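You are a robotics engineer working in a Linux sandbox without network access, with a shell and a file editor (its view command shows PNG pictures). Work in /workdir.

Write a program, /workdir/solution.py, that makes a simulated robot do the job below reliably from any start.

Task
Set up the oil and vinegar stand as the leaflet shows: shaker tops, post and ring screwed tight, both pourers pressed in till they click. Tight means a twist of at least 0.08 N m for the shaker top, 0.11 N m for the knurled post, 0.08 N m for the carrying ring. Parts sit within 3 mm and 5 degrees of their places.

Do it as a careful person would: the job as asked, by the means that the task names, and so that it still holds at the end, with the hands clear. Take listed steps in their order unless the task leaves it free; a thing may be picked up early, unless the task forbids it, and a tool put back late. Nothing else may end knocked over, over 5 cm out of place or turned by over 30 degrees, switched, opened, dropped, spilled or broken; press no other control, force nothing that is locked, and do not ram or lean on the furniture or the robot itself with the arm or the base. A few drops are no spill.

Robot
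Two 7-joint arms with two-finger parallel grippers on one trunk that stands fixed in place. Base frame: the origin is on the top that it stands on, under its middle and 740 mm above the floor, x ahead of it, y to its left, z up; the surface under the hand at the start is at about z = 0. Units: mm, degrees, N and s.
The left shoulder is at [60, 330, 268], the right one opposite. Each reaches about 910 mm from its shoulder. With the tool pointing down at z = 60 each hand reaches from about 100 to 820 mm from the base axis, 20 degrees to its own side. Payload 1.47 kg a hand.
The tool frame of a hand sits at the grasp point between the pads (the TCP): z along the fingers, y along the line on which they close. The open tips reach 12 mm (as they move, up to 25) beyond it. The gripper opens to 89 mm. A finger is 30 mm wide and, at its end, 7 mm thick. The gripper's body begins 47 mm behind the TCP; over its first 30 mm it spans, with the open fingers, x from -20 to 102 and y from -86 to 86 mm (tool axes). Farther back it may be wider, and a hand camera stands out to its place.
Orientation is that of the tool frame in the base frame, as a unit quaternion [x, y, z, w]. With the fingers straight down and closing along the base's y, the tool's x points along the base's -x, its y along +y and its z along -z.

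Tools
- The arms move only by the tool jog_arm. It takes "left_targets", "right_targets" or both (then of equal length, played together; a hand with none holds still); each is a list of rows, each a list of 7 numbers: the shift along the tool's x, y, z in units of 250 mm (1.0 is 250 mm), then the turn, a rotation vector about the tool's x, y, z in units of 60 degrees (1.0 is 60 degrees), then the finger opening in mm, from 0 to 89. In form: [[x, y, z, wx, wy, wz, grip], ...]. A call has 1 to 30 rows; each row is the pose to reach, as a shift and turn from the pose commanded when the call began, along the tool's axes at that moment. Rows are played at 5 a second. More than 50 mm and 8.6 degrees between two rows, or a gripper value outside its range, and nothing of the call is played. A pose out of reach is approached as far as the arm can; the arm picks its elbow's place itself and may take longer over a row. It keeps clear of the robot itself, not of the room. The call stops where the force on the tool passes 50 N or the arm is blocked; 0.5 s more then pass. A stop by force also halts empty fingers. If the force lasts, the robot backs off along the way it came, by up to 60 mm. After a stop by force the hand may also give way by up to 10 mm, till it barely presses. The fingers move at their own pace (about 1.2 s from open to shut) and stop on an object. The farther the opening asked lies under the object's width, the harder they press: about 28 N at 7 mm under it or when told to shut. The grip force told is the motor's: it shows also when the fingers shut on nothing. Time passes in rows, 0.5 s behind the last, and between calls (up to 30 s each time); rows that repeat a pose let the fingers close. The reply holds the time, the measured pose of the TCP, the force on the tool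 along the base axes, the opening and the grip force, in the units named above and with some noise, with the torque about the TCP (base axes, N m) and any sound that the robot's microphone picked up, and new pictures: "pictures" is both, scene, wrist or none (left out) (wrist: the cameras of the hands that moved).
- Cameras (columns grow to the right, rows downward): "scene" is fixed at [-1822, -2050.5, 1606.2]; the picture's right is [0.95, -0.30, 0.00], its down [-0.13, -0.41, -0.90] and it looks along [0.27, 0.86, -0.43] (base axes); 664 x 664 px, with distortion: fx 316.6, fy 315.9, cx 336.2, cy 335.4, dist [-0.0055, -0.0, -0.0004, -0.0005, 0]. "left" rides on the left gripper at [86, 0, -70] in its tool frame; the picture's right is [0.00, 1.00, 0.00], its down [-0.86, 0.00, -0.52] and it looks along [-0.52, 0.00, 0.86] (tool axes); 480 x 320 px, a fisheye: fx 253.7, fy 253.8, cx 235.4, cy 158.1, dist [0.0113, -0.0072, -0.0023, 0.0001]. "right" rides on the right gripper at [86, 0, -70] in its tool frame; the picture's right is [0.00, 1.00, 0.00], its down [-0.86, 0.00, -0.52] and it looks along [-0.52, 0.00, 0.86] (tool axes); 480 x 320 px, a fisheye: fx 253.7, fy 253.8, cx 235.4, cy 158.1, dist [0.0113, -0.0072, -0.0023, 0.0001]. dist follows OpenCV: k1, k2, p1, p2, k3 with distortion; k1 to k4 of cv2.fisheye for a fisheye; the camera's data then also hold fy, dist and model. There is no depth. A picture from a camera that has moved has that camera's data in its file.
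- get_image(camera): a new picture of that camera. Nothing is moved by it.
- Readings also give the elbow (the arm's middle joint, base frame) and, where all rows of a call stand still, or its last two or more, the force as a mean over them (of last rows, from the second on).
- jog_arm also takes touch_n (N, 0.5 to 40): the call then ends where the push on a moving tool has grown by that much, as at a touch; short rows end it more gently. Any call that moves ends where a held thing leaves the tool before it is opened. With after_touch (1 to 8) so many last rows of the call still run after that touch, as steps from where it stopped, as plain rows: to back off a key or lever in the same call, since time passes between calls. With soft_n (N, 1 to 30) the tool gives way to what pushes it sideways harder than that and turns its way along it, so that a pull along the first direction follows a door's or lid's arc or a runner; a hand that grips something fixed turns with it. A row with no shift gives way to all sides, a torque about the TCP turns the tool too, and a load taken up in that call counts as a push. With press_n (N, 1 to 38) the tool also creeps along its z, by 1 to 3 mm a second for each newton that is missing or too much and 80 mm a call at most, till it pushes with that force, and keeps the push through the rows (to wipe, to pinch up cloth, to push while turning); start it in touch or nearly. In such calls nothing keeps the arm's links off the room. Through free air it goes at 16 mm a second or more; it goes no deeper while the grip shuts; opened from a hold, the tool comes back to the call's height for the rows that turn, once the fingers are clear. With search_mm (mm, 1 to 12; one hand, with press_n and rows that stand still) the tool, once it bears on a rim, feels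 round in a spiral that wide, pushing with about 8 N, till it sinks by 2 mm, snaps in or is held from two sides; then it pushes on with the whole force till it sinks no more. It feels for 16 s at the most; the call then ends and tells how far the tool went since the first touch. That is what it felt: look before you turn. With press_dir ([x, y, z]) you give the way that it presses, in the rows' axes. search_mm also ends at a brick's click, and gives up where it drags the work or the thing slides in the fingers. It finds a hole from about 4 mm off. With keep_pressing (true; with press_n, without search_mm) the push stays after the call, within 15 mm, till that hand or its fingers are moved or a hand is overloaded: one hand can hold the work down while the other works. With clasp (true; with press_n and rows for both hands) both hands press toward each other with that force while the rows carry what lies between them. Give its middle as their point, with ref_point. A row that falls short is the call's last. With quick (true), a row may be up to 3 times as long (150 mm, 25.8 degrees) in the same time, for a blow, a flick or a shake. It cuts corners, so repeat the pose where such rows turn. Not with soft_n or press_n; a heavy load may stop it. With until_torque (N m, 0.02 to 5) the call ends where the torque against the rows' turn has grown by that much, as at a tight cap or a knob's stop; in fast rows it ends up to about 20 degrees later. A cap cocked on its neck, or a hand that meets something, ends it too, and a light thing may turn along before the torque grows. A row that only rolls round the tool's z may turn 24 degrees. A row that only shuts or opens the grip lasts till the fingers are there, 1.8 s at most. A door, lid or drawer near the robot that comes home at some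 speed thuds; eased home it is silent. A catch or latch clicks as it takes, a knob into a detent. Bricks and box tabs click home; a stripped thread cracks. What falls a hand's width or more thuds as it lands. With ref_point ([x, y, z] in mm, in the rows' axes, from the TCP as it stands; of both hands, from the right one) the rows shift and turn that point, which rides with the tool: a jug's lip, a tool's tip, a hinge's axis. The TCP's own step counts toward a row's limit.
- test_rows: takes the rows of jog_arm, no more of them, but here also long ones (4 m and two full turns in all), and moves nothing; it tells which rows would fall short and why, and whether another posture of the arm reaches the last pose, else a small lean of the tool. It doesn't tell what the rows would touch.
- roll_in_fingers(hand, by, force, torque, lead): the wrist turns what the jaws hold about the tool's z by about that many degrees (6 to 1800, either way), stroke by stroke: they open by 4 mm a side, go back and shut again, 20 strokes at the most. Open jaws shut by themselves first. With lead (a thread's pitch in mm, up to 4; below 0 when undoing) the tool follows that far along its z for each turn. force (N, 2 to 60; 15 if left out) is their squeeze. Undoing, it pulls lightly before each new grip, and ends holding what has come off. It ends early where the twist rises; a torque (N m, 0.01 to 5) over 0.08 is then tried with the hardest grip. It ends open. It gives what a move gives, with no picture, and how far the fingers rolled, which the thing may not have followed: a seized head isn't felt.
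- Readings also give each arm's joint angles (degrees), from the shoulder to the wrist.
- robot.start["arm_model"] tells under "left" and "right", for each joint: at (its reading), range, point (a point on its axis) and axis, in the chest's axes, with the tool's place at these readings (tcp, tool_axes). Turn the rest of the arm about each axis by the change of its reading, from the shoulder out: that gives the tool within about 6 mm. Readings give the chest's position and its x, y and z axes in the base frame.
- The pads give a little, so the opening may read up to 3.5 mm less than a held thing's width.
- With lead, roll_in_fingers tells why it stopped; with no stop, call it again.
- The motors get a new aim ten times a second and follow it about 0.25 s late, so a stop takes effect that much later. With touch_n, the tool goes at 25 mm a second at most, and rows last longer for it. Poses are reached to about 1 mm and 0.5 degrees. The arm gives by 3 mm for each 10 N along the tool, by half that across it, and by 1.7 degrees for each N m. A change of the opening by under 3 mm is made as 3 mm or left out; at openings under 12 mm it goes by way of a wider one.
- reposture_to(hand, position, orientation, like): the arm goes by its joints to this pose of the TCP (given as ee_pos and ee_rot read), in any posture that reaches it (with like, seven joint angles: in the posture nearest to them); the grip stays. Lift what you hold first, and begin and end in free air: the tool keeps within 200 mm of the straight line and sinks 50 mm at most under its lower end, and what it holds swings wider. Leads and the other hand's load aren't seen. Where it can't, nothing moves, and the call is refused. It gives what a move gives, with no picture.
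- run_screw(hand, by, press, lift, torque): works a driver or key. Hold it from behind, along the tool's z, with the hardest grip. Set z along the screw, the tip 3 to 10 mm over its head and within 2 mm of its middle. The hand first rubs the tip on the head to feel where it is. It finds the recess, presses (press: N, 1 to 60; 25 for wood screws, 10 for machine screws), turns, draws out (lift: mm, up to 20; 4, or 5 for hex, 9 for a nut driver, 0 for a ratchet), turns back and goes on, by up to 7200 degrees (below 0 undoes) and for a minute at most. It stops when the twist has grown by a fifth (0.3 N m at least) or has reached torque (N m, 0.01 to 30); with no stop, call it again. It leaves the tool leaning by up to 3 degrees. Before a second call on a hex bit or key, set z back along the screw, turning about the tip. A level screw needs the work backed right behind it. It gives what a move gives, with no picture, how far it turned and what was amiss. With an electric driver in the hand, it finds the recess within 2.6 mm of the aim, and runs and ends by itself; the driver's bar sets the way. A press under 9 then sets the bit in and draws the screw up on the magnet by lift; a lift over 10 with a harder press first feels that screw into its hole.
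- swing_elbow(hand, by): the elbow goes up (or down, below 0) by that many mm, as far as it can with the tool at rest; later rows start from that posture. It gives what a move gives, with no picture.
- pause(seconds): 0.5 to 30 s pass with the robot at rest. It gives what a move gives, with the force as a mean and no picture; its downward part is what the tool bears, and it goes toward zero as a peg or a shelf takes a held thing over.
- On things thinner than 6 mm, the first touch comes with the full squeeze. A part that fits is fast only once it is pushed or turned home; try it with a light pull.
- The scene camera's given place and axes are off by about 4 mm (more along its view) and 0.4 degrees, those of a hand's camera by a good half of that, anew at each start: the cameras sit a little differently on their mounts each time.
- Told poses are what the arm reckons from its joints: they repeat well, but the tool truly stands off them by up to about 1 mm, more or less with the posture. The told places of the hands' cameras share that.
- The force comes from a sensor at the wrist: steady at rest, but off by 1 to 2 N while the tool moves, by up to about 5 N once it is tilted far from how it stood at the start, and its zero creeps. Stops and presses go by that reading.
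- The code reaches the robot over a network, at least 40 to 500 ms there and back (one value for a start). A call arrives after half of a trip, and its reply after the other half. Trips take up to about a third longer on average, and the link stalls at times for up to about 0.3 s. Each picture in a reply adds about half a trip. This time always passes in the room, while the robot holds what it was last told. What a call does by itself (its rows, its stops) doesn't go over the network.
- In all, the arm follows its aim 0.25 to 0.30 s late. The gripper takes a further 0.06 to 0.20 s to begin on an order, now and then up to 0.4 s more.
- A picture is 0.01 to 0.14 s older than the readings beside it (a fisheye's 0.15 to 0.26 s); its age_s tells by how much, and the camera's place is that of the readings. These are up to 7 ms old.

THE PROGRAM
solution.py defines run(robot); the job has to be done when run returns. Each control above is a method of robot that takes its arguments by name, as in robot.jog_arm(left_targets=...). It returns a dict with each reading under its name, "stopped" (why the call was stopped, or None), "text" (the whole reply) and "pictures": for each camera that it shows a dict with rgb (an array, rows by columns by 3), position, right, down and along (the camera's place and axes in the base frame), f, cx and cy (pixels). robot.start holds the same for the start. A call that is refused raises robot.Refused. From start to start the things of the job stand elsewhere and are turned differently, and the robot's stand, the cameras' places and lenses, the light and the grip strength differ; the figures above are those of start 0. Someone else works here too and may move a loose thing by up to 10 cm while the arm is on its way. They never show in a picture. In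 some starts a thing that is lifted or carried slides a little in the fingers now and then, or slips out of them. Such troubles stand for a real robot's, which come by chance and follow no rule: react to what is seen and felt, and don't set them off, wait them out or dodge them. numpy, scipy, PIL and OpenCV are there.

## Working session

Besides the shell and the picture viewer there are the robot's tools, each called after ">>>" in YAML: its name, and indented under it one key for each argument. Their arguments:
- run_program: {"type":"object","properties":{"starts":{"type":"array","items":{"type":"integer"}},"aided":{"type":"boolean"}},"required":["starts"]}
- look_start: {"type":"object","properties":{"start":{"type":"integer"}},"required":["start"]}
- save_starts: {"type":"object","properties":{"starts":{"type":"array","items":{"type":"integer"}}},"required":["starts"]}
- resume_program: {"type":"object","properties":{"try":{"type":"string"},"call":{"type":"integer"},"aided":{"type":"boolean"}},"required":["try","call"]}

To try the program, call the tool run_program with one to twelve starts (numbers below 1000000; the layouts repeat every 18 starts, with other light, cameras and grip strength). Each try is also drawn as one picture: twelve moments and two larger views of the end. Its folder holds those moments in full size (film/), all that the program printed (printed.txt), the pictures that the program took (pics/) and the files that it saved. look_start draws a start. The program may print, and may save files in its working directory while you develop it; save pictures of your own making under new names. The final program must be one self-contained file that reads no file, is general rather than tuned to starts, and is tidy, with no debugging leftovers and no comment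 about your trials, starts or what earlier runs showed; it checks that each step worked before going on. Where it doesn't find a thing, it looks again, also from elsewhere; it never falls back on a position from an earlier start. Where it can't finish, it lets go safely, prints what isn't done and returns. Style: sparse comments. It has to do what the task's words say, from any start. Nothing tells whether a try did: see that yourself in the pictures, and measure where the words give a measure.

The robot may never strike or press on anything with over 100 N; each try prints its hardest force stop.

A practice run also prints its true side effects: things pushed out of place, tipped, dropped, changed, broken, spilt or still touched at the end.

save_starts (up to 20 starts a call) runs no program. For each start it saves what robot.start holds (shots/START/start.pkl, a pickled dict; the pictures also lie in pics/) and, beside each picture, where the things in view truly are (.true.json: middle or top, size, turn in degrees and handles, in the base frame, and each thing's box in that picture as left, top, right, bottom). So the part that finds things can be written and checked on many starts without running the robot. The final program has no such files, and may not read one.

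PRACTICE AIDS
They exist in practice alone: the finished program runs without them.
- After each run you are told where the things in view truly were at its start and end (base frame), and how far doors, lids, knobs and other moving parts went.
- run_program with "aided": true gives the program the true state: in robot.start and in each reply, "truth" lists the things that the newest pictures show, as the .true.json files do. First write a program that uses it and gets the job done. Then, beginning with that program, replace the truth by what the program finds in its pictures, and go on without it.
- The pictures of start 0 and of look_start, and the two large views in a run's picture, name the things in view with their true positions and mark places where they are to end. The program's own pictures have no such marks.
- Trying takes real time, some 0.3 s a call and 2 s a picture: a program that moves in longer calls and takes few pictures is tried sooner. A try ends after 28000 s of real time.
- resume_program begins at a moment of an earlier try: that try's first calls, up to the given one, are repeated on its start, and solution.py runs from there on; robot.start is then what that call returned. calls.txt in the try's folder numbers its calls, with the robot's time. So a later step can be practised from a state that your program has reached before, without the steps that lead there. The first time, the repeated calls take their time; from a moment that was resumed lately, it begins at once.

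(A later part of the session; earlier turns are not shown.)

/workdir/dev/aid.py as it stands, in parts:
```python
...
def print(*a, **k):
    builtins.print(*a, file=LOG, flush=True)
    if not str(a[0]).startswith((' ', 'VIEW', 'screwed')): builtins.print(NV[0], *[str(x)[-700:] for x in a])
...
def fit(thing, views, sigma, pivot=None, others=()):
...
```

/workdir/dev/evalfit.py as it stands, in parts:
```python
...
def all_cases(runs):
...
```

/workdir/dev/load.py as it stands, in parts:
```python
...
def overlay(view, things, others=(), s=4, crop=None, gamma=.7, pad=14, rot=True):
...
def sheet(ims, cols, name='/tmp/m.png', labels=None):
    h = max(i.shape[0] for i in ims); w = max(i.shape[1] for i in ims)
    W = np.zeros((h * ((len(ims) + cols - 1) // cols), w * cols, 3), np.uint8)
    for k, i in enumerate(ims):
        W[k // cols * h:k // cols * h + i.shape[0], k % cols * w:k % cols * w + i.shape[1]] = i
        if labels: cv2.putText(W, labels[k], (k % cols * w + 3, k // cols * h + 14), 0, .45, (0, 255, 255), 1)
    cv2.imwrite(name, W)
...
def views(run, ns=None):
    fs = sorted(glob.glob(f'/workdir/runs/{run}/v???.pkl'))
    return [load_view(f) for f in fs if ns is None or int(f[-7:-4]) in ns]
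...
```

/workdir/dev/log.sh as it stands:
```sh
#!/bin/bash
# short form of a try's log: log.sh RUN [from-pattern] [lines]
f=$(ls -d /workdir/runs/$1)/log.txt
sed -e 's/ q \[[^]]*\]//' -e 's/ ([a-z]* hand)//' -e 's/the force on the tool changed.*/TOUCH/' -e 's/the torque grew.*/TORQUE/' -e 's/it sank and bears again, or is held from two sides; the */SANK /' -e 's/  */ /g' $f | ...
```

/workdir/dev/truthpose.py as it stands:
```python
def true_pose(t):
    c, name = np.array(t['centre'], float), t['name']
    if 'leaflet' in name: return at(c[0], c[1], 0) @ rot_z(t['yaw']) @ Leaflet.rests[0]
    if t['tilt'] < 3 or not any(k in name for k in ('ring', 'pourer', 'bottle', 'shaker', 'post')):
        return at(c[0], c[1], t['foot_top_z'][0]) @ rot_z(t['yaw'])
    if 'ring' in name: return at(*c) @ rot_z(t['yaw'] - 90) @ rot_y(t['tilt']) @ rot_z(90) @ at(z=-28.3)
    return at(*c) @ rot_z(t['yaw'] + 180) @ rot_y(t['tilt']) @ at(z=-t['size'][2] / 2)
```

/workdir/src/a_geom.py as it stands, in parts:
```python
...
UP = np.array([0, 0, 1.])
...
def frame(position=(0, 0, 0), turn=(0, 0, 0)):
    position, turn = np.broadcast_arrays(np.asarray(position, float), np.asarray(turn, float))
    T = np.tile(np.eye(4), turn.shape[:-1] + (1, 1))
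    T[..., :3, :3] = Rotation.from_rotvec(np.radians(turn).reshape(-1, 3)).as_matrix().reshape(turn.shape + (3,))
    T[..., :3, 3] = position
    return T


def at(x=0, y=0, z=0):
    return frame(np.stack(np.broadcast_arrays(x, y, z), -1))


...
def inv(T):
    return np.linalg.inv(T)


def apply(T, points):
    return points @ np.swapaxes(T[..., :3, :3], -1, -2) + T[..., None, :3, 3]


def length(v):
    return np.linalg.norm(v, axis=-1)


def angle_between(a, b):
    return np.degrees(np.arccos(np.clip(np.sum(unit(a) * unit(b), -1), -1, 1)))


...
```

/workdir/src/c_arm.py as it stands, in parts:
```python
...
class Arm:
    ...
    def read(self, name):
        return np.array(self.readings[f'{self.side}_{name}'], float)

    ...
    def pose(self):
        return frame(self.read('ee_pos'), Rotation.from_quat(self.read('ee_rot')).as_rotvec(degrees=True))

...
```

>>> run_program:
  starts: [0,2,3,5,6,7]
  aided: true

```text
start 0: the program ran to its end; ended at 607 s after 395 calls; force stops 0; side effects: none; picture: runs/034_start0/film.png
truly, at the start (base frame, mm): salt shaker middle [272.0, 148.0, 29.0], turned -31.0 degrees; pepper shaker middle [229.0, -221.0, 29.0], turned 173.0 degrees; oil bottle middle [418.0, 136.0, 58.0], turned -130.0 degrees; vinegar bottle middle [149.0, 120.0, 58.0], turned -165.0 degrees; shaker top middle [257.0, -326.0, 9.0], turned 134.0 degrees; shaker top middle [180.0, -341.0, 9.0], turned -79.0 degrees; knurled post middle [368.0, -246.0, 75.0], turned -91.0 degrees; carrying ring middle [440.0, -21.0, 7.0], turned -56.0 degrees; pourer middle [125.0, -161.0, 11.0], turned 48.0 degrees; leaflet middle [635.0, -140.0, 133.0], turned -100.0 degrees; marble plinth middle [305.0, -50.0, 20.0], turned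 -90.0 degrees
truly, at the end (base frame, mm): salt shaker middle [270.0, -5.0, 49.0], turned 0.0 degrees; pepper shaker middle [269.0, -95.0, 49.0], turned 179.0 degrees; oil bottle middle [336.0, 8.0, 78.0], turned 140.0 degrees; vinegar bottle middle [336.0, -108.0, 78.0], turned -122.0 degrees; shaker top middle [269.0, -95.0, 77.0], turned -86.0 degrees; shaker top middle [270.0, -5.0, 77.0], turned 68.0 degrees; knurled post middle [317.0, -50.0, 90.0], turned -53.0 degrees; carrying ring middle [317.0, -50.0, 179.0], turned -91.0 degrees; pourer middle [336.0, -108.0, 151.0], turned 56.0 degrees; pourer middle [336.0, 8.0, 151.0], turned 11.0 degrees
49 The stand is set up.
49 cpu 34.937955628

start 2: the program ran to its end; ended at 807 s after 427 calls; force stops 0; side effects: none; picture: runs/034_start2/film.png
truly, at the start (base frame, mm): salt shaker middle [464.0, -151.0, 29.0], turned -47.0 degrees; pepper shaker middle [757.0, 67.0, 29.0], turned -20.0 degrees; oil bottle middle [603.0, 94.0, 58.0], turned 79.0 degrees; vinegar bottle middle [772.0, -163.0, 58.0], turned 92.0 degrees; shaker top middle [320.0, 112.0, 9.0], turned 26.0 degrees; shaker top middle [95.0, 143.0, 9.0], turned -91.0 degrees; knurled post middle [267.0, -93.0, 75.0], turned -172.0 degrees; carrying ring middle [488.0, 142.0, 7.0], turned 97.0 degrees; pourer middle [287.0, -6.0, 11.0], turned 161.0 degrees; pourer middle [232.0, 11.0, 11.0], turned 95.0 degrees; marble plinth middle [450.0, -5.0, 20.0], turned -180.0 degrees; leaflet middle [516.0, -364.0, 133.0], turned -178.0 degrees; fittings block middle [208.0, -101.0, 10.0], turned -172.0 degrees
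truly, at the end (base frame, mm): salt shaker middle [495.0, 31.0, 49.0], turned 1.0 degrees; pepper shaker middle [405.0, 31.0, 49.0], turned -91.0 degrees; oil bottle middle [508.0, -36.0, 78.0], turned 114.0 degrees; vinegar bottle middle [392.0, -35.0, 78.0], turned 94.0 degrees; shaker top middle [495.0, 31.0, 77.0], turned 172.0 degrees; shaker top middle [405.0, 31.0, 77.0], turned 85.0 degrees; knurled post middle [450.0, -17.0, 90.0], turned -153.0 degrees; carrying ring middle [450.0, -17.0, 179.0], turned -4.0 degrees; pourer middle [392.0, -35.0, 151.0], turned -108.0 degrees; pourer middle [508.0, -36.0, 151.0], turned 56.0 degrees; leaflet middle [516.0, -364.0, 133.0], turned -178.0 degrees
42 lose pourer in pick [232.3  11.4  11. ] truth [232.0, 11.0, 11.0] 95.0 90 err [ 0.3  0.4 -0. ]
42 the pourer is not where it was
44 lose pourer in look [285.4  -6.7  11. ] truth [276.0, 44.0, 11.0] -145.0 90 err [  9.4 -50.7   0. ]
45 refound pourer 2 [0.86, 0.84, 0.79, 0.76] [232.6  10.2  11. ] 90.0 truth [232.0, 9.0, 11.0] -150.0 90 err [ 0.6  1.2 -0. ]
56 The stand is set up.
56 cpu 43.384434858999995

start 3: the program ran to its end; ended at 774 s after 500 calls; force stops 0; side effects: none; picture: runs/034_start3/film.png
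truly, at the start (base frame, mm): salt shaker middle [440.0, -34.0, 29.0], turned 135.0 degrees; pepper shaker middle [413.0, 78.0, 29.0], turned 157.0 degrees; oil bottle middle [339.0, 270.0, 58.0], turned 158.0 degrees; vinegar bottle middle [395.0, 381.0, 58.0], turned -55.0 degrees; shaker top middle [126.0, -165.0, 9.0], turned -25.0 degrees; shaker top middle [212.0, -271.0, 9.0], turned -120.0 degrees; knurled post middle [358.0, -142.0, 75.0], turned -94.0 degrees; carrying ring middle [172.0, -12.0, 7.0], turned 73.0 degrees; pourer middle [542.0, -191.0, 11.0], turned -102.0 degrees; pourer middle [210.0, -130.0, 11.0], turned 128.0 degrees; fittings block middle [353.0, -202.0, 10.0], turned -94.0 degrees; marble plinth middle [305.0, 50.0, 20.0], turned -90.0 degrees; leaflet middle [636.0, 133.0, 133.0], turned -92.0 degrees
truly, at the end (base frame, mm): salt shaker middle [269.0, 94.0, 49.0], turned -180.0 degrees; pepper shaker middle [269.0, 5.0, 49.0], turned 179.0 degrees; oil bottle middle [336.0, 108.0, 78.0], turned -124.0 degrees; vinegar bottle middle [335.0, -8.0, 78.0], turned -128.0 degrees; shaker top middle [269.0, 94.0, 77.0], turned 165.0 degrees; shaker top middle [269.0, 5.0, 77.0], turned 38.0 degrees; knurled post middle [317.0, 50.0, 90.0], turned -60.0 degrees; carrying ring middle [317.0, 50.0, 179.0], turned 91.0 degrees; pourer middle [335.0, -8.0, 151.0], turned -20.0 degrees; pourer middle [336.0, 108.0, 151.0], turned 65.0 degrees
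11 lose pepper shaker in look [414.   78.5  28.9] truth [417.0, 137.0, 29.0] 159.0 0 err [ -3.  -58.5  -0.1]
14 stopped (right hand): the held thing left the tool; the commanded pose is now the measured one
14 lose pepper shaker in back_off [399.4  61.6  76. ] truth [417.0, 137.0, 29.0] 159.0 0 err [-17.6 -75.4  47. ]
16 refound pepper shaker 2 [0.53, 0.0, 0.0, 0.0] [387.4  31.   17. ] 90.0 truth [397.0, 37.0, 29.0] 180.0 68 err [ -9.6  -6.  -12. ]
16 BAD FIND pepper shaker [0.53, 0.0, 0.0, 0.0] [387.4  31.   17. ] truth [397.0, 37.0, 29.0] 180.0 68 err [ -9.6  -6.  -12. ]
16 lose pepper shaker in advance [387.4  31.   17. ] truth [397.0, 37.0, 29.0] 180.0 68 err [ -9.6  -6.  -12. ]
16 no way to take hold of the pepper shaker
20 refound pepper shaker 4 [0.52, 0.52, 0.51, 0.0] [398.1  36.6  25. ] 78.0 truth [397.0, 37.0, 29.0] 180.0 68 err [ 1.1 -0.4 -4. ]
21 lose pepper shaker in pick [398.1  36.6  25. ] truth [397.0, 37.0, 29.0] 180.0 68 err [ 1.1 -0.4 -4. ]
21 the pepper shaker is not where it was
23 refound pepper shaker 2 [0.58, 0.55, 0.54, 0.52] [398.5  34.5  17. ] 90.0 truth [397.0, 37.0, 29.0] 180.0 68 err [  1.5  -2.5 -12. ]
23 BAD FIND pepper shaker [0.58, 0.55, 0.54, 0.52] [398.5  34.5  17. ] truth [397.0, 37.0, 29.0] 180.0 68 err [  1.5  -2.5 -12. ]
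23 lose pepper shaker in advance [398.5  34.5  17. ] truth [397.0, 37.0, 29.0] 180.0 68 err [  1.5  -2.5 -12. ]
23 no way to take hold of the pepper shaker
26 refound pepper shaker 3 [0.58, 0.58, 0.57, 0.52] [395.7  36.1  17. ] 90.0 truth [397.0, 37.0, 29.0] 180.0 68 err [ -1.3  -0.9 -12. ]
26 BAD FIND pepper shaker [0.58, 0.58, 0.57, 0.52] [395.7  36.1  17. ] truth [397.0, 37.0, 29.0] 180.0 68 err [ -1.3  -0.9 -12. ]
26 lose pepper shaker in advance [395.7  36.1  17. ] truth [397.0, 37.0, 29.0] 180.0 68 err [ -1.3  -0.9 -12. ]
26 no way to take hold of the pepper shaker
29 refound pepper shaker 3 [0.56, 0.55, 0.0, 0.0] [403.5  36.6  29. ] 0.0 truth [397.0, 37.0, 29.0] 180.0 68 err [ 6.5 -0.4 -0. ]
30 lose pepper shaker in pick [403.5  36.6  29. ] truth [397.0, 37.0, 29.0] 180.0 68 err [ 6.5 -0.4 -0. ]
30 the pepper shaker is not where it was
34 refound pepper shaker 4 [0.87, 0.59, 0.57, 0.0] [395.5  36.1  27.3] 67.0 truth [397.0, 37.0, 29.0] 180.0 68 err [-1.5 -0.9 -1.7]
74 The stand is set up.
74 cpu 92.84817613999999

start 5: the program ran to its end; ended at 762 s after 394 calls; force stops 0; side effects: ladoxydo pepper top is still touched; picture: runs/034_start5/film.png
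truly, at the start (base frame, mm): salt shaker middle [232.0, -69.0, 29.0], turned 56.0 degrees; pepper shaker middle [184.0, 147.0, 29.0], turned -42.0 degrees; oil bottle middle [300.0, 33.0, 58.0], turned 63.0 degrees; vinegar bottle middle [164.0, -44.0, 58.0], turned 142.0 degrees; shaker top middle [504.0, -87.0, 9.0], turned 79.0 degrees; shaker top middle [315.0, -281.0, 9.0], turned -86.0 degrees; knurled post middle [546.0, -206.0, 75.0], turned -29.0 degrees; carrying ring middle [537.0, -409.0, 7.0], turned -136.0 degrees; pourer middle [449.0, -266.0, 11.0], turned -35.0 degrees; pourer middle [683.0, -408.0, 11.0], turned 81.0 degrees; leaflet middle [626.0, 13.0, 133.0], turned -44.0 degrees; marble plinth middle [357.0, -138.0, 20.0], turned -45.0 degrees; fittings block middle [599.0, -235.0, 10.0], turned -29.0 degrees
truly, at the end (base frame, mm): salt shaker middle [300.0, -132.0, 49.0], turned 46.0 degrees; pepper shaker middle [364.0, -195.0, 49.0], turned -135.0 degrees; oil bottle middle [300.0, 33.0, 58.0], turned 63.0 degrees; vinegar bottle middle [164.0, -44.0, 58.0], turned 142.0 degrees; shaker top middle [300.0, -132.0, 77.0], turned -130.0 degrees; shaker top middle [419.0, 266.0, 469.0], turned -25.0 degrees; knurled post middle [546.0, -206.0, 75.0], turned -29.0 degrees; carrying ring middle [537.0, -409.0, 7.0], turned -136.0 degrees; pourer middle [449.0, -266.0, 11.0], turned -35.0 degrees; pourer middle [683.0, -408.0, 11.0], turned 81.0 degrees
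10 dabs pepper shaker 3
18 the shaker top met no seat
19 the shaker top met no seat
20 the shaker top met no seat
21 the shaker top met no seat
22 the shaker top met no seat
23 the shaker top met no seat
24 the shaker top met no seat
25 the shaker top met no seat
26 the shaker top met no seat
27 the shaker top met no seat
28 the shaker top met no seat
29 the shaker top met no seat
30 the shaker top met no seat
31 the shaker top met no seat
32 the shaker top met no seat
33 the shaker top met no seat
34 the shaker top met no seat
35 the shaker top met no seat
36 the shaker top met no seat
37 the shaker top met no seat
38 the shaker top met no seat
39 the shaker top met no seat
40 the shaker top met no seat
41 the shaker top met no seat
42 the shaker top met no seat
42 reposture_to was refused: it found no way there; nothing moved
43 the shaker top met no seat
43 Not done: shaker top, knurled post, carrying ring, oil bottle, vinegar bottle, pourer, pourer
43 cpu 30.420909372

start 6: the program ran to its end; ended at 668 s after 411 calls; force stops 0; side effects: none; picture: runs/034_start6/film.png
truly, at the start (base frame, mm): salt shaker middle [97.0, -135.0, 29.0], turned -69.0 degrees; pepper shaker middle [227.0, 134.0, 29.0], turned 38.0 degrees; oil bottle middle [145.0, 26.0, 58.0], turned 18.0 degrees; vinegar bottle middle [372.0, 33.0, 58.0], turned -17.0 degrees; shaker top middle [200.0, -208.0, 9.0], turned -53.0 degrees; shaker top middle [525.0, -121.0, 9.0], turned -27.0 degrees; knurled post middle [427.0, -236.0, 75.0], turned -44.0 degrees; carrying ring middle [371.0, -319.0, 7.0], turned 155.0 degrees; pourer middle [605.0, -236.0, 11.0], turned 30.0 degrees; pourer middle [670.0, -324.0, 11.0], turned 146.0 degrees; leaflet middle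 [497.0, 158.0, 133.0], turned -48.0 degrees; marble plinth middle [322.0, -103.0, 20.0], turned -45.0 degrees; fittings block middle [470.0, -278.0, 10.0], turned -44.0 degrees
truly, at the end (base frame, mm): salt shaker middle [264.0, -96.0, 49.0], turned -46.0 degrees; pepper shaker middle [328.0, -160.0, 49.0], turned 133.0 degrees; oil bottle middle [303.0, -40.0, 78.0], turned 68.0 degrees; vinegar bottle middle [384.0, -122.0, 78.0], turned -8.0 degrees; shaker top middle [264.0, -96.0, 77.0], turned 116.0 degrees; shaker top middle [328.0, -160.0, 77.0], turned 134.0 degrees; knurled post middle [330.0, -94.0, 90.0], turned -78.0 degrees; carrying ring middle [330.0, -94.0, 179.0], turned -47.0 degrees; pourer middle [384.0, -122.0, 151.0], turned -23.0 degrees; leaflet middle [497.0, 158.0, 133.0], turned -48.0 degrees
11 stopped in row 7 (left hand): the held thing left the tool; the commanded pose is now the measured one
11 lose pepper shaker in back_off [227.3 134.1  54.7] truth [227.0, 134.0, 29.0] 38.0 0 err [ 0.3  0.1 25.7]
14 refound pepper shaker 3 [0.85, 0.82, 0.0, 0.0] [236.1 139.   28.9] 0.0 truth [236.0, 139.0, 29.0] 58.0 0 err [ 0.1 -0.  -0.1]
54 The stand is set up.
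54 cpu 39.055886652

start 7: the program ran to its end; ended at 595 s after 376 calls; force stops 0; side effects: none; picture: runs/034_start7/film.png
truly, at the start (base frame, mm): salt shaker middle [92.0, -86.0, 29.0], turned 29.0 degrees; pepper shaker middle [277.0, 121.0, 29.0], turned 132.0 degrees; oil bottle middle [386.0, 30.0, 58.0], turned -44.0 degrees; vinegar bottle middle [52.0, 106.0, 58.0], turned 43.0 degrees; shaker top middle [139.0, -131.0, 9.0], turned 121.0 degrees; shaker top middle [184.0, -194.0, 9.0], turned 24.0 degrees; knurled post middle [394.0, -156.0, 75.0], turned -54.0 degrees; carrying ring middle [527.0, -49.0, 7.0], turned -97.0 degrees; pourer middle [268.0, -263.0, 11.0], turned -170.0 degrees; pourer middle [442.0, -14.0, 11.0], turned -48.0 degrees; leaflet middle [383.0, 239.0, 133.0], turned -42.0 degrees; fittings block middle [430.0, -204.0, 10.0], turned -54.0 degrees; marble plinth middle [251.0, -32.0, 20.0], turned -45.0 degrees
truly, at the end (base frame, mm): salt shaker middle [194.0, -26.0, 49.0], turned 43.0 degrees; pepper shaker middle [257.0, -89.0, 49.0], turned 133.0 degrees; oil bottle middle [231.0, 31.0, 78.0], turned 101.0 degrees; vinegar bottle middle [314.0, -52.0, 78.0], turned 97.0 degrees; shaker top middle [194.0, -26.0, 77.0], turned -61.0 degrees; shaker top middle [257.0, -89.0, 77.0], turned -177.0 degrees; knurled post middle [259.0, -23.0, 90.0], turned -80.0 degrees; carrying ring middle [259.0, -23.0, 179.0], turned -47.0 degrees; pourer middle [314.0, -52.0, 151.0], turned -3.0 degrees; pourer middle [231.0, 31.0, 151.0], turned 1.0 degrees; leaflet middle [383.0, 239.0, 133.0], turned -42.0 degrees
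48 The stand is set up.
48 cpu 33.694579188000006
```

```bash
cd /workdir; dev/log.sh 034_start5 "VIEW 16" 50 | cut -c1-170
```

```text
VIEW 16 check_seated left cpu 13
 fit plinth 0.86 moved [ 0.1 0.1 -0.4] [0. 0. 0.2] truth [357.0, -138.0, 20.0] -45.0 0 err [ 0.3 0.2 22.1]
 fit shaker top 0.65 moved [-0.4 0.1 0.1] [-0.3 -0. -0. ] truth [300.0, -132.0, 77.0] -130.0 0 err [-0.3 0.7 -1. ]
screwed shaker top 543.117778360124
 242 l jog1 [ 299.8 -131.8 156. ] w 58.8 F [ 0. 0.5 -0.1] Tz -0.01 
 244 l rep [ 280.3 -274. 102.9] w 58.8 F [0. 0.2 0.2] Tz -0.02 
 245 l rep [ 316.6 -279.1 88.7] w 58.8 F [0.1 0.4 0.3] Tz -0.02 
VIEW 17 pick left cpu 14
 fit plinth 0.93 moved [-0.3 0.8 0. ] [ 0. 0. -0.] truth [357.0, -138.0, 20.0] -45.0 0 err [ 0. 1. 22.1]
 fit shaker top 0.75 moved [-2.3 -1.9 0. ] [ 0. 0. -0.] truth [315.0, -281.0, 9.0] -86.0 0 err [-0.6 -0.1 -0.7]
 249 l jog1 [ 314.1 -280.8 73. ] w 58.8 F [-0.3 0.2 -0.1] Tz -0.03 
 252 l jog9 {'touch_n': 7} [ 314.3 -281.2 28.7] w 58.8 F [-0.1 0.2 0.2] Tz -0.01 
 254 l jog1 [ 314.3 -281.1 28.4] w 32.8 F [0. 0.1 0.6] Tz -0.02 
 256 l jog7 [ 314.1 -280.6 53.7] w 32.8 F [-0.1 0.2 -0.1] Tz -0.03 
 258 l rep [ 363.4 -194.6 169.9] w 32.8 F [-0.2 0.2 0.1] Tz -0.03 
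 260 l rep [ 363.5 -194.8 129.9] w 32.8 F [0.1 0.8 0.1] Tz -0.01 
VIEW 18 bring_over left cpu 14
 fit shaker top 0.6 moved [ 0.1 -0.4 0.1] [-1.7 -1. -0. ] truth [364.0, -195.0, 109.0] -78.0 0 err [-0.7 0.2 0.4]
 fit shaker top 0.45 moved [-0.5 0.7 0.7] [ 4. 2.3 -0. ] truth [364.0, -195.0, 109.0] -78.0 0 err [ 3.1 -6.5 -2.1]
 fit shaker top 0.46 moved [-3. 4.8 -4.7] [-4.4 -2.6 0. ] truth [364.0, -195.0, 109.0] -78.0 0 err [ -0.1 -1.1 -15.4]
 fit shaker top 0.58 moved [ 0.2 -0.7 3.4] [-2.1 -1.2 -0. ] truth [364.0, -195.0, 109.0] -78.0 0 err [-0.6 -0.1 0.6]
 fit shaker top 0.56 moved [-2.5 4. -0. ] [-9.8 -5.7 0. ] truth [364.0, -195.0, 109.0] -78.0 0 err [ -4. 5.7 -10.9]
 fit shaker top 0.63 moved [ 4. -7.2 2.7] [-2.2 -1.3 -0. ] truth [364.0, -195.0, 109.0] -78.0 0 err [-0.9 0.4 -0.1]
 fit shaker top 0.66 moved [ 0.9 -1.7 -1.7] [-9.8 -5.7 0. ] truth [364.0, -195.0, 109.0] -78.0 0 err [ -4.6 6.9 -12.6]
 fit plinth 0.79 moved [-0.6 -1. -0.1] [ 0. 0. -0.1] truth [357.0, -138.0, 20.0] -45.0 0 err [-0.6 -0. 22.4]
 fit pepper shaker 0.64 moved [ 0.4 -0.3 0. ] [ 0. 0. -1.] truth [364.0, -195.0, 49.0] -135.0 0 err [-0.8 -1.1 -0.2]
 264 l jog3 [ 370.6 -208.2 127.9] w 32.8 F [-0.2 0.4 0. ] Tz -0.02 
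 266 l jog2 {'touch_n': 7} [ 370.5 -208.2 120.1] w 32.8 F [-0.5 0.6 -0.2] Tz -0.02 
 269 l jog13 {'touch_n': 5} [ 370.7 -208.2 103.2] w 32.8 F [-0.6 1.4 2.5] Tz -0.01 
the shaker top met no seat
 273 l jog1 [ 370.1 -207.8 126.9] w 32.8 F [-0.5 0.6 -0.2] Tz -0.04 
 277 l rep [ 370.3 -208. 166. ] w 32.8 F [-0.3 0.8 -0.3] Tz -0.02 
 278 l rep [ 375.8 -203.2 139.3] w 32.8 F [-0.5 0.5 -0.2] Tz -0.01 
VIEW 19 bring_over left cpu 15
 fit shaker top 0.64 moved [ 0.1 -0.1 0. ] [-0.1 -0.3 0. ] truth [373.0, -201.0, 120.0] -49.0 11 err [ -9.3 4.5 -11.5]
 fit shaker top 0.3 moved [ 6.2 -3.7 -8.5] [-1.5 -2.5 0. ] truth [373.0, -201.0, 120.0] -49.0 11 err [ 3.4 -2.9 -23.1]
 fit shaker top 0.41 moved [ 2.3 -1.1 9.4] [ 3. 5.2 -0.1] truth [373.0, -201.0, 120.0] -49.0 11 err [ 0.5 -1. -13.2]
 fit shaker top 0.62 moved [ 0.1 -0.1 2.9] [-0.2 -0.4 0. ] truth [373.0, -201.0, 120.0] -49.0 11 err [ -9.3 4.5 -11.6]
 fit shaker top 0.5 moved [ 3.6 -2.1 -5.3] [-5.4 -9.2 -0. ] truth [373.0, -201.0, 120.0] -49.0 11 err [ -7.1 3.3 -28. ]
 fit shaker top 0.58 moved [ 5.4 -3.1 1.5] [-0.1 -0.1 -0. ] truth [373.0, -201.0, 120.0] -49.0 11 err [-10.9 5.5 -13. ]
 fit shaker top 0.48 moved [ 3.5 -2.1 8. ] [0.2 0.3 0. ] truth [373.0, -201.0, 120.0] -49.0 11 err [-12.7 6.5 -14.5]
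 fit plinth 0.8 moved [ 0.2 -0.1 -0.1] [0. 0. 0.] truth [357.0, -138.0, 20.0] -45.0 0 err [-0.4 -0.1 22.4]
 fit pepper shaker 0.59 moved [0.2 0.5 0. ] [0. 0. 1.2] truth [364.0, -195.0, 49.0] -135.0 0 err [-0.4 -0.7 -0.2]
 284 l jog2 [ 375.5 -202.5 127.3] w 32.8 F [-0.4 0.5 -0.2] Tz -0.02 
 285 l jog2 {'touch_n': 7} [ 375.6 -202.8 120.3] w 32.8 F [-0.5 0.6 -0.2] Tz -0.01 
 289 l jog13 {'touch_n': 5} [ 376.5 -202.6 102.9] w 32.8 F [-0.4 0.7 0.9] Tz -0.01 
the shaker top met no seat
 292 l jog1 [ 376. -202.6 127.6] w 32.8 F [-0.4 0.5 0.3] Tz -0.02 
 296 l rep [ 386.9 -175.2 148.8] w 32.8 F [-0.2 0.9 0. ] Tz 0.01 
 297 l rep [ 371.2 -207.8 140. ] w 32.8 F [-0.3 0.9 -0.2] Tz -0.02 
```

```bash
cd /workdir && cat dev/show.py dev/grid.py; dev/log.sh 034_start2 "VIEW 42" 22 | cut -c1-170
```

```text
exec(open('/workdir/dev/load.py').read())
run, ns = sys.argv[1], [int(a) for a in sys.argv[2].split(',')]
key = sys.argv[3] if len(sys.argv) > 3 else ''
vs = views(run, ns); ims = []
for v in vs:
    th = believed(v); sel = [t for t in th if key and key in t.name]
    ims.append(overlay(v, sel, th, s=3, crop=400, rot=False) if len(sys.argv) > 4 else cv2.resize(overlay(v, sel, th, s=3, rot=False), (720, 480), interpolation=cv2.INTER_AREA))
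sheet(ims, 4 if len(sys.argv) > 4 else 2, labels=[f"{n} {v.d['why']}" for n, v in zip(sorted(ns), vs)])
exec(open('/workdir/dev/load.py').read())
ims=[];lab=[]
for a in sys.argv[1:]:
    r,n=a.split(':')
    for v in views(r,[int(k) for k in n.split(',')]):
        ims.append(overlay(v,[],s=1,rot=False)); lab.append(a)
sheet(ims,3,labels=lab)
VIEW 42 pick right cpu 33
 fit pourer 0.74 moved [-2.2 -1.2 0. ] [0. 0. 0.8] truth [287.0, -6.0, 11.0] 161.0 90 err [-1.6 -0.7 0. ]
 fit pourer 0.83 moved [-1.7 -0.8 0. ] [-0. 0. 0.7] truth [232.0, 11.0, 11.0] 95.0 90 err [ 0.3 0.4 -0. ]
 621 r jog1 [231.9 11.7 68.2] w 88.0 F [0. 0.7 0.9] Tz -0.01 
 624 r jog9 {'touch_n': 7} [232.3 11.7 23.1] w 88.0 F [0.2 0.7 0.2] Tz 0.00 
 626 r jog1 [232.5 12.1 25. ] w 24.0 F [0. 0.5 3.9] Tz -0.01 
lose pourer in pick [232.3 11.4 11. ] truth [232.0, 11.0, 11.0] 95.0 90 err [ 0.3 0.4 -0. ]
the pourer is not where it was
 632 r jog1 [232.9 11.8 24.2] w 36.0 F [1.1 0.3 4. ] Tz 0.01 
 633 r jog2 [231.6 10.9 62.8] w 36.4 F [0.1 0.7 0.1] Tz -0.01 
 635 r jog1 [232.2 11.6 63. ] w 88.8 F [ 0.1 0.5 -0.1] Tz -0.01 
 637 r rep [327.4 26.9 212. ] w 88.8 F [0.5 0.9 0.3] Tz -0.01 
VIEW 43 search right cpu 34
 fit pourer 0.0 moved [-1.7 1.6 0. ] [0. 0. 0.] truth [276.0, 44.0, 11.0] -145.0 90 err [ 7.7 -49.1 0. ]
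 fit pourer 0.33 moved [-9.6 38.2 0. ] [0. 0. 9.3] truth [276.0, 44.0, 11.0] -145.0 90 err [ 1.1 -7.6 0. ]
 640 r rep [358.1 -30. 284.3] w 88.8 F [-0.5 0.7 0.4] Tz -0.02 
VIEW 44 search right cpu 34
 fit pourer 0.0 moved [0.1 1. 0. ] [0. 0. 0.2] truth [276.0, 44.0, 11.0] -145.0 90 err [ 9.5 -49.6 0. ]
 fit pourer 0.21 moved [ 4. 25.6 0. ] [ 0. 0. -1.3] truth [276.0, 44.0, 11.0] -145.0 90 err [ 13.1 -25.7 0. ]
lose pourer in look [285.4 -6.7 11. ] truth [276.0, 44.0, 11.0] -145.0 90 err [ 9.4 -50.7 0. ]
 645 r rep [321.3 3.4 300.8] w 88.8 F [1. 0.8 0.4] Tz -0.01 
VIEW 45 search right cpu 34
```

```bash
cd /workdir && export OMP_NUM_THREADS=1; python dev/show.py 034_start5 18,19 top
```

```text
(no output)
```

View /tmp/m.png

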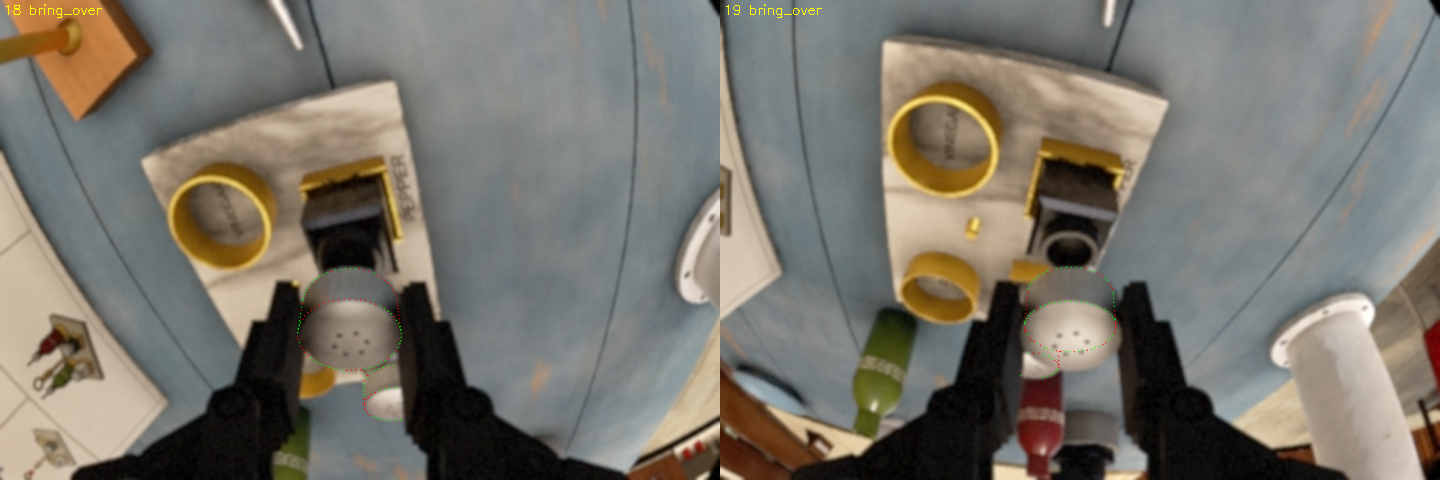

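```bash
cd /workdir && export OMP_NUM_THREADS=1; cat > dev/slides.py <<'EOF'
exec(open('/workdir/dev/evalfit.py').read().split("if __name__")[0])
n = 0
for d, f, v, th, oth, t in all_cases(sys.argv[1:]):
    if not f['held'] or d == '034_start5'[-11:] or (d.endswith('034_start5') and f['view'] > 18): continue
    n += 1
    e = t['centre'] - th.middle; tl = t['tilt'] - angle_between(th.pose[:3, 2], UP)
    if length(e) > 2.5 or abs(tl) > 3:
        u = fit(th, [v], f['sigma'], f['pivot'], oth)
        print(d, f['view'], th.name, 'true shift in tool', v.d['tcp'][:3, :3].T @ e, 'world z %.1f' % e[2], 'tilt %.0f' % tl, 'tool zz %.2f' % v.d['tcp'][2, 2], 'first fit %.2f err %.1f' % (u, length(th.middle - t['centre'])))
print(n)
EOF
python dev/slides.py 030 032 033 034
```

```text
/030_start1 30 shaker top true shift in tool [-2.7  -0.03 -0.55] world z 0.5 tilt -0 tool zz -1.00 first fit 0.76 err 2.1
/030_start3 14 salt shaker true shift in tool [-0.2  -0.32  4.92] world z -4.9 tilt 1 tool zz -1.00 first fit 0.72 err 2.3
/030_start3 17 pepper shaker true shift in tool [-0.88 -0.26  4.34] world z -4.3 tilt -0 tool zz -1.00 first fit 0.65 err 1.6
/030_start3 31 knurled post true shift in tool [ 0.48 -0.43 -3.07] world z 3.1 tilt -0 tool zz -1.00 first fit 0.75 err 1.8
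032_start12 34 knurled post true shift in tool [ 1.32  0.14 -3.05] world z 0.5 tilt 1 tool zz 0.26 first fit 0.70 err 4.5
032_start13 56 knurled post true shift in tool [ 3.13  0.29 -0.03] world z 0.0 tilt -0 tool zz -1.00 first fit 0.73 err 1.7
032_start13 57 knurled post true shift in tool [ 0.78 -0.66 -4.79] world z 4.8 tilt 1 tool zz -1.00 first fit 0.75 err 3.4
032_start13 58 knurled post true shift in tool [ 1.52  0.67 -6.5 ] world z 6.6 tilt -0 tool zz -1.00 first fit 0.69 err 4.2
/032_start2 49 knurled post true shift in tool [-0.31  0.74 -2.62] world z 2.6 tilt 1 tool zz -1.00 first fit 0.80 err 1.4
/032_start4 23 shaker top true shift in tool [-3.06 -0.15  0.24] world z -0.2 tilt -180 tool zz -1.00 first fit 0.49 err 3.6
/032_start4 31 shaker top true shift in tool [-0.56 -0.36 -0.67] world z 0.8 tilt 180 tool zz -0.97 first fit 0.69 err 1.5
/032_start8 13 salt shaker true shift in tool [-2.7  -0.31  0.72] world z 0.7 tilt 4 tool zz -0.87 first fit 0.58 err 1.0
/032_start8 14 salt shaker true shift in tool [-5.05  0.17  3.25] world z 0.3 tilt 9 tool zz -0.81 first fit 0.44 err 7.1
/032_start8 15 salt shaker true shift in tool [-7.77  0.65  2.5 ] world z 3.3 tilt 16 tool zz -0.74 first fit 0.46 err 7.9
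/032_start8 16 salt shaker true shift in tool [-7.29  1.38  1.94] world z 3.4 tilt 15 tool zz -0.75 first fit 0.56 err 6.7
/032_start8 45 carrying ring true shift in tool [-1.77  0.05 -1.42] world z -1.8 tilt 4 tool zz -0.00 first fit 0.60 err 0.6
/033_start1 10 salt shaker true shift in tool [ 0.33 -0.54  2.43] world z -2.4 tilt -0 tool zz -1.00 first fit 0.88 err 1.0
/033_start1 50 pourer true shift in tool [ 2.2  -0.33 -1.17] world z 2.2 tilt -0 tool zz -0.00 first fit 0.74 err 2.9
033_start11 20 shaker top true shift in tool [-0.19 -0.02 -5.15] world z 5.1 tilt -0 tool zz -1.00 first fit 0.71 err 0.3
033_start11 25 knurled post true shift in tool [-4.68  0.14 11.75] world z -11.8 tilt 6 tool zz -1.00 first fit 0.56 err 13.9
033_start11 26 knurled post true shift in tool [-8.35  0.28 12.36] world z -12.3 tilt -0 tool zz -1.00 first fit 0.51 err 13.1
/034_start3 39 shaker top true shift in tool [-0.78 -0.36 -2.9 ] world z 2.6 tilt 1 tool zz -0.97 first fit 0.82 err 0.9
/034_start5 10 pepper shaker true shift in tool [0.14 0.14 3.73] world z -3.7 tilt -0 tool zz -1.00 first fit 0.81 err 0.2
238
```

```bash
cd /workdir && export OMP_NUM_THREADS=1; cat > dev/slide2.py <<'EOF'
exec(open('/workdir/dev/evalfit.py').read().split("if __name__")[0])
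def sg(piv): return [1.6 - abs(piv[2, 2]), .3, 2, .3, 3, .5]
rng = np.random.default_rng(0); R = []
for d, f, v, th, oth, t in all_cases(sys.argv[2:]):
    if not f['held'] or (d.endswith('034_start5') and f['view'] > 18) or t['tilt'] > 100: continue
    piv = f['pivot']; p0 = th.pose; real = length(th.middle - t['centre']) > 4
    for big in (0,) if real else (0, 1):
        D = at(z=big * rng.uniform(2, 14)) @ piv @ frame([big * rng.uniform(-10, 10) * abs(piv[2, 2]), 0, big * rng.uniform(-10, 10) * abs(piv[2, 0])], [0, big * rng.uniform(-7, 7), 0]) @ inv(piv)
        pv = at(*apply(D, piv[None, :3, 3])[0] - piv[:3, 3]) @ piv; side = np.cross(piv[:3, 1], UP); row = []
        for k, m in enumerate([at()] + [frame(x * side - z * UP) for x in (-8, 0, 8) for z in (3, 11)]):
            th.pose = m @ D @ p0; u = fit(th, [v], [5, .3, 5, .3, 6, .5] if k else sg(piv), m @ pv, oth)
            row.append([u, length(th.middle - t['centre']), length(th.middle - apply(D @ p0, (th.low + th.high)[None] / 2)[0])])
        R.append((th.name.split()[-1], 2 if real else big, np.array(row), d, f['view']))
pickle.dump(R, open(sys.argv[1], 'wb'))
EOF
(python dev/slide2.py /tmp/s1.pkl 033 030 & python dev/slide2.py /tmp/s2.pkl 034 032_start1; wait); cat > /tmp/an.py <<'EOF'
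import pickle, numpy as np, collections
R = pickle.load(open('/tmp/s1.pkl','rb')) + pickle.load(open('/tmp/s2.pkl','rb'))
for n, big, a, d, v in R:
    if big == 2: print(d, v, n, np.round(a[0], 2), np.round(a[1 + a[1:, 0].argmax()], 2))
S = collections.defaultdict(list)
for n, big, a, d, v in R: S[n, big].append(a)
for k in sorted(S):
    if k[1] == 2: continue
    A = np.array(S[k]); out = []
    for gain in (.04, .08, .12, .16, 1):
        b = A[np.arange(len(A)), 1 + np.nan_to_num(A[:, 1:, 0]).argmax(1)]
        e = np.where((A[:, 0, 0] < .72) & (b[:, 0] > A[:, 0, 0] + gain), b[:, 1], A[:, 0, 1]); out.append('%.2f' % np.mean(e < 4.5))
    print(k, len(A), 'u0 %.2f min %.2f' % (A[:, 0, 0].mean(), A[:, 0, 0].min()), out)
EOF
python /tmp/an.py
```

```text
033_start11 20 top [0.7  0.31 4.91] [ 0.61 12.34  8.45]
033_start11 25 post [ 0.58 13.88  1.23] [ 0.79  2.14 14.33]
033_start11 26 post [ 0.5  13.24  1.91] [ 0.77  1.29 16.07]
/030_start3 14 shaker [0.74 1.59 3.48] [0.81 0.86 4.46]
/030_start3 17 shaker [0.63 1.81 2.72] [0.74 0.99 4.4 ]
032_start13 57 post [0.77 1.89 3.19] [0.73 8.07 4.54]
032_start13 58 post [0.72 2.77 3.94] [0.68 7.58 2.73]
('bottle', 0) 30 u0 0.74 min 0.66 ['1.00', '1.00', '1.00', '1.00', '1.00']
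('bottle', 1) 30 u0 0.55 min 0.24 ['0.93', '0.87', '0.80', '0.70', '0.20']
('post', 0) 21 u0 0.75 min 0.68 ['0.95', '0.95', '0.95', '0.95', '0.95']
('post', 1) 21 u0 0.56 min 0.36 ['0.76', '0.67', '0.62', '0.52', '0.05']
('pourer', 0) 32 u0 0.72 min 0.64 ['0.91', '0.97', '0.97', '1.00', '1.00']
('pourer', 1) 32 u0 0.53 min 0.25 ['0.94', '0.84', '0.75', '0.59', '0.09']
('ring', 0) 15 u0 0.81 min 0.63 ['1.00', '1.00', '1.00', '1.00', '1.00']
('ring', 1) 15 u0 0.54 min 0.31 ['1.00', '1.00', '1.00', '0.93', '0.33']
('shaker', 0) 41 u0 0.73 min 0.58 ['0.95', '0.95', '0.95', '0.98', '1.00']
('shaker', 1) 41 u0 0.41 min 0.14 ['0.98', '0.98', '0.98', '0.95', '0.12']
('top', 0) 38 u0 0.70 min 0.49 ['1.00', '1.00', '1.00', '1.00', '1.00']
('top', 1) 38 u0 0.46 min 0.26 ['1.00', '1.00', '1.00', '0.97', '0.16']
```

```bash
cd /workdir && export OMP_NUM_THREADS=1; cat > /tmp/t.py <<'EOF'
exec(open('/workdir/dev/load.py').read())
ims=[];lab=[]
for r in ['034_start0','034_start2','034_start6','034_start7','033_start1','033_start9']:
    for v in views(r):
        if v.d['why']=='bring_over' and any(n=='shaker top' and h in ('left','right') for n,P,h in v.d['things']):
            im=overlay(v,[],s=3,rot=False); ims.append(im[560:800,590:830]); lab.append(r[4:]+' %d'%len(ims))
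sheet(ims[:12],6,labels=lab)
EOF
python /tmp/t.py; grep -l "w 6[0-3]\.[0-9] F" runs/03[0-4]*/log.txt | head; grep -h -A2 "w 88.0\|w 73" runs/03[0-4]*/log.txt | grep -v touch | cut -c1-120 | head -20
```

```text
runs/030_start0/log.txt
runs/030_start2/log.txt
runs/030_start3/log.txt
runs/032_start10/log.txt
runs/032_start11/log.txt
runs/032_start2/log.txt
runs/032_start4/log.txt
runs/032_start5/log.txt
runs/032_start6/log.txt
runs/032_start7/log.txt
  616 r jog1  [378.8 -31.6 201.8] q [ 46  -9   2 133 -15  50  73] w 88.0 F [0.7 1.2 0.8] Tz -0.06  
  618 r rep  [233.2  12.1  82.8] q [ 52  -2  11 146   0  36 103] w 88.0 F [0.1 0.7 0.3] Tz 0.00  
VIEW 42 pick right cpu 33
    fit pourer 0.74 moved [-2.2 -1.2  0. ] [0.  0.  0.8] truth [287.0, -6.0, 11.0] 161.0 90 err [-1.6 -0.7  0. ]
--
  621 r jog1  [231.9  11.7  68.2] q [ 52   1  11 146   0  33 103] w 88.0 F [0.  0.7 0.9] Tz -0.01  
  626 r jog1  [232.5  12.1  25. ] q [ 52   8  10 147  -4  25 106] w 24.0 F [0.  0.5 3.9] Tz -0.01  
lose pourer in pick [232.3  11.4  11. ] truth [232.0, 11.0, 11.0] 95.0 90 err [ 0.3  0.4 -0. ]
```

View /tmp/m.png

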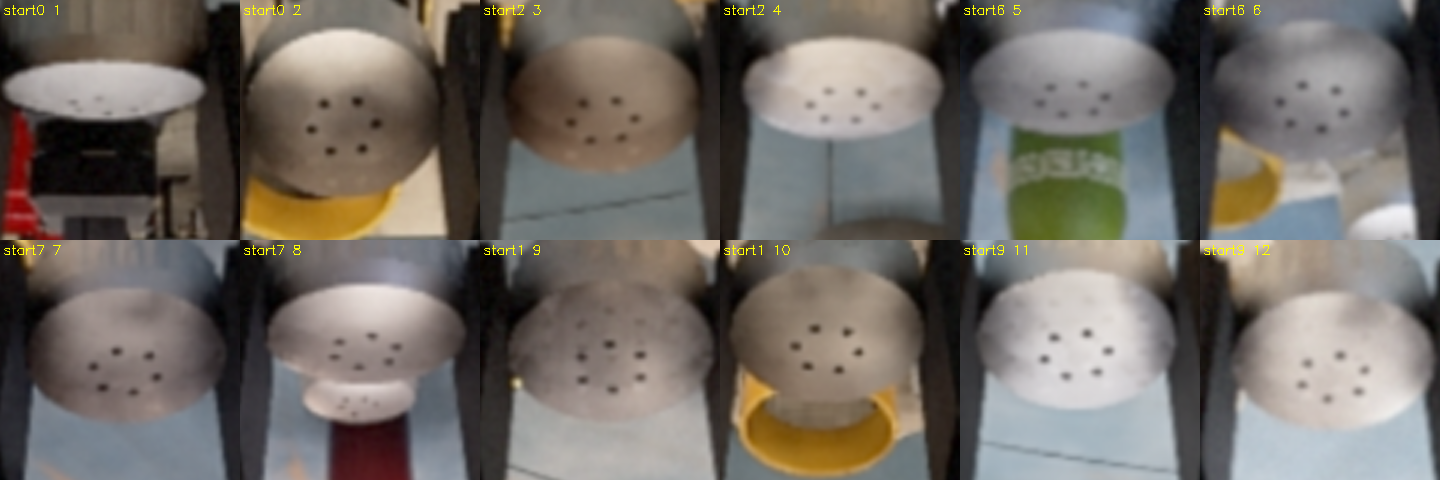

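```bash
cd /workdir && export OMP_NUM_THREADS=1; cat dev/restudy.py dev/studyshow.py; python dev/grid.py 034_start3:15,16,17,18,19,20
```

```text
exec(open('/workdir/dev/load.py').read()); exec(open('/workdir/dev/truthpose.py').read())
if os.environ.get('PATCH'): exec(open(os.environ['PATCH']).read())
def job_for(s):
    st = pickle.load(open(f'/workdir/shots/{s % 18}/start.pkl', 'rb'))
    return Job(type('R', (), dict(start=st, Refused=Exception)))
def err(th, vs):
    ts = [t for v in vs for t in v.truth if th.name in t['name']]
    if not ts: return -1
    return min(length((th.pose - true_pose(t))[:3, 3]) if th.name == 'leaflet' else length((t['centre'] - th.middle)[:2]) for t in ts)
if __name__ == '__main__':
  for run in sys.argv[1:]:
    for folder in sorted(glob.glob(f'/workdir/runs/{run}*')):
        s = int(folder.split('start')[-1]); job = job_for(s); cell, sight = job.cell, job.sight; t0 = time.time()
        vs = []; line = {}
        for f in sorted(glob.glob(folder + '/v???.pkl'))[:14]:
            v = load_view(f)
            if v.d['why'] in ('pick', 'bring_over'): break
            vs.append(v); v.evidence = Evidence(v, cell.found()); sight.study(v)
            for th in cell.found(): line.setdefault(th, len(vs))
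            if len(cell.found()) == len(cell.things): break
        out = [f"{th.name.split()[-1] if th.name != 'shaker top' else 'top'}@{line[th]}:{err(th, vs):.0f}" + '!!!' * int(err(th, vs) > 9) if th in line else th.name + ' MISSING' for th in cell.things]
        print(os.path.basename(folder), len(vs), f'{time.time() - t0:.0f}s', ' '.join(out), flush=True)
# studyshow.py RUN N KEY : replay the search over the first N views and draw what is believed
exec(open('/workdir/dev/restudy.py').read().split("if __name__")[0])
run, N, key = sys.argv[1], int(sys.argv[2]), sys.argv[3]
job = job_for(int(run.split('start')[-1])); cell, sight = job.cell, job.sight
_v = Sight.verify
def verify(self, thing, pose, ev, lean):
    r = _v(self, thing, pose, ev, lean)
    if key in thing.name: print('  verify', thing.name, len(self.evidence), pose[:3, 3], round(r[0], 2), r[1][:3, 3], turn_of(r[1]))
    return r
Sight.verify = verify
vs = views(run)[:N]
for v in vs: v.evidence = Evidence(v, cell.found()); sight.study(v)
print([(i + 1, t['centre'], t['yaw']) for i, v in enumerate(vs) for t in v.truth if key in t['name'] and v.inside(v.project(np.array(t['centre'], float)))])
sel = [t for t in cell.found() if key in t.name]
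sheet([overlay(v, sel, cell.found(), s=1, rot=False) for v in vs], 3, labels=[str(i + 1) for i in range(N)])
```

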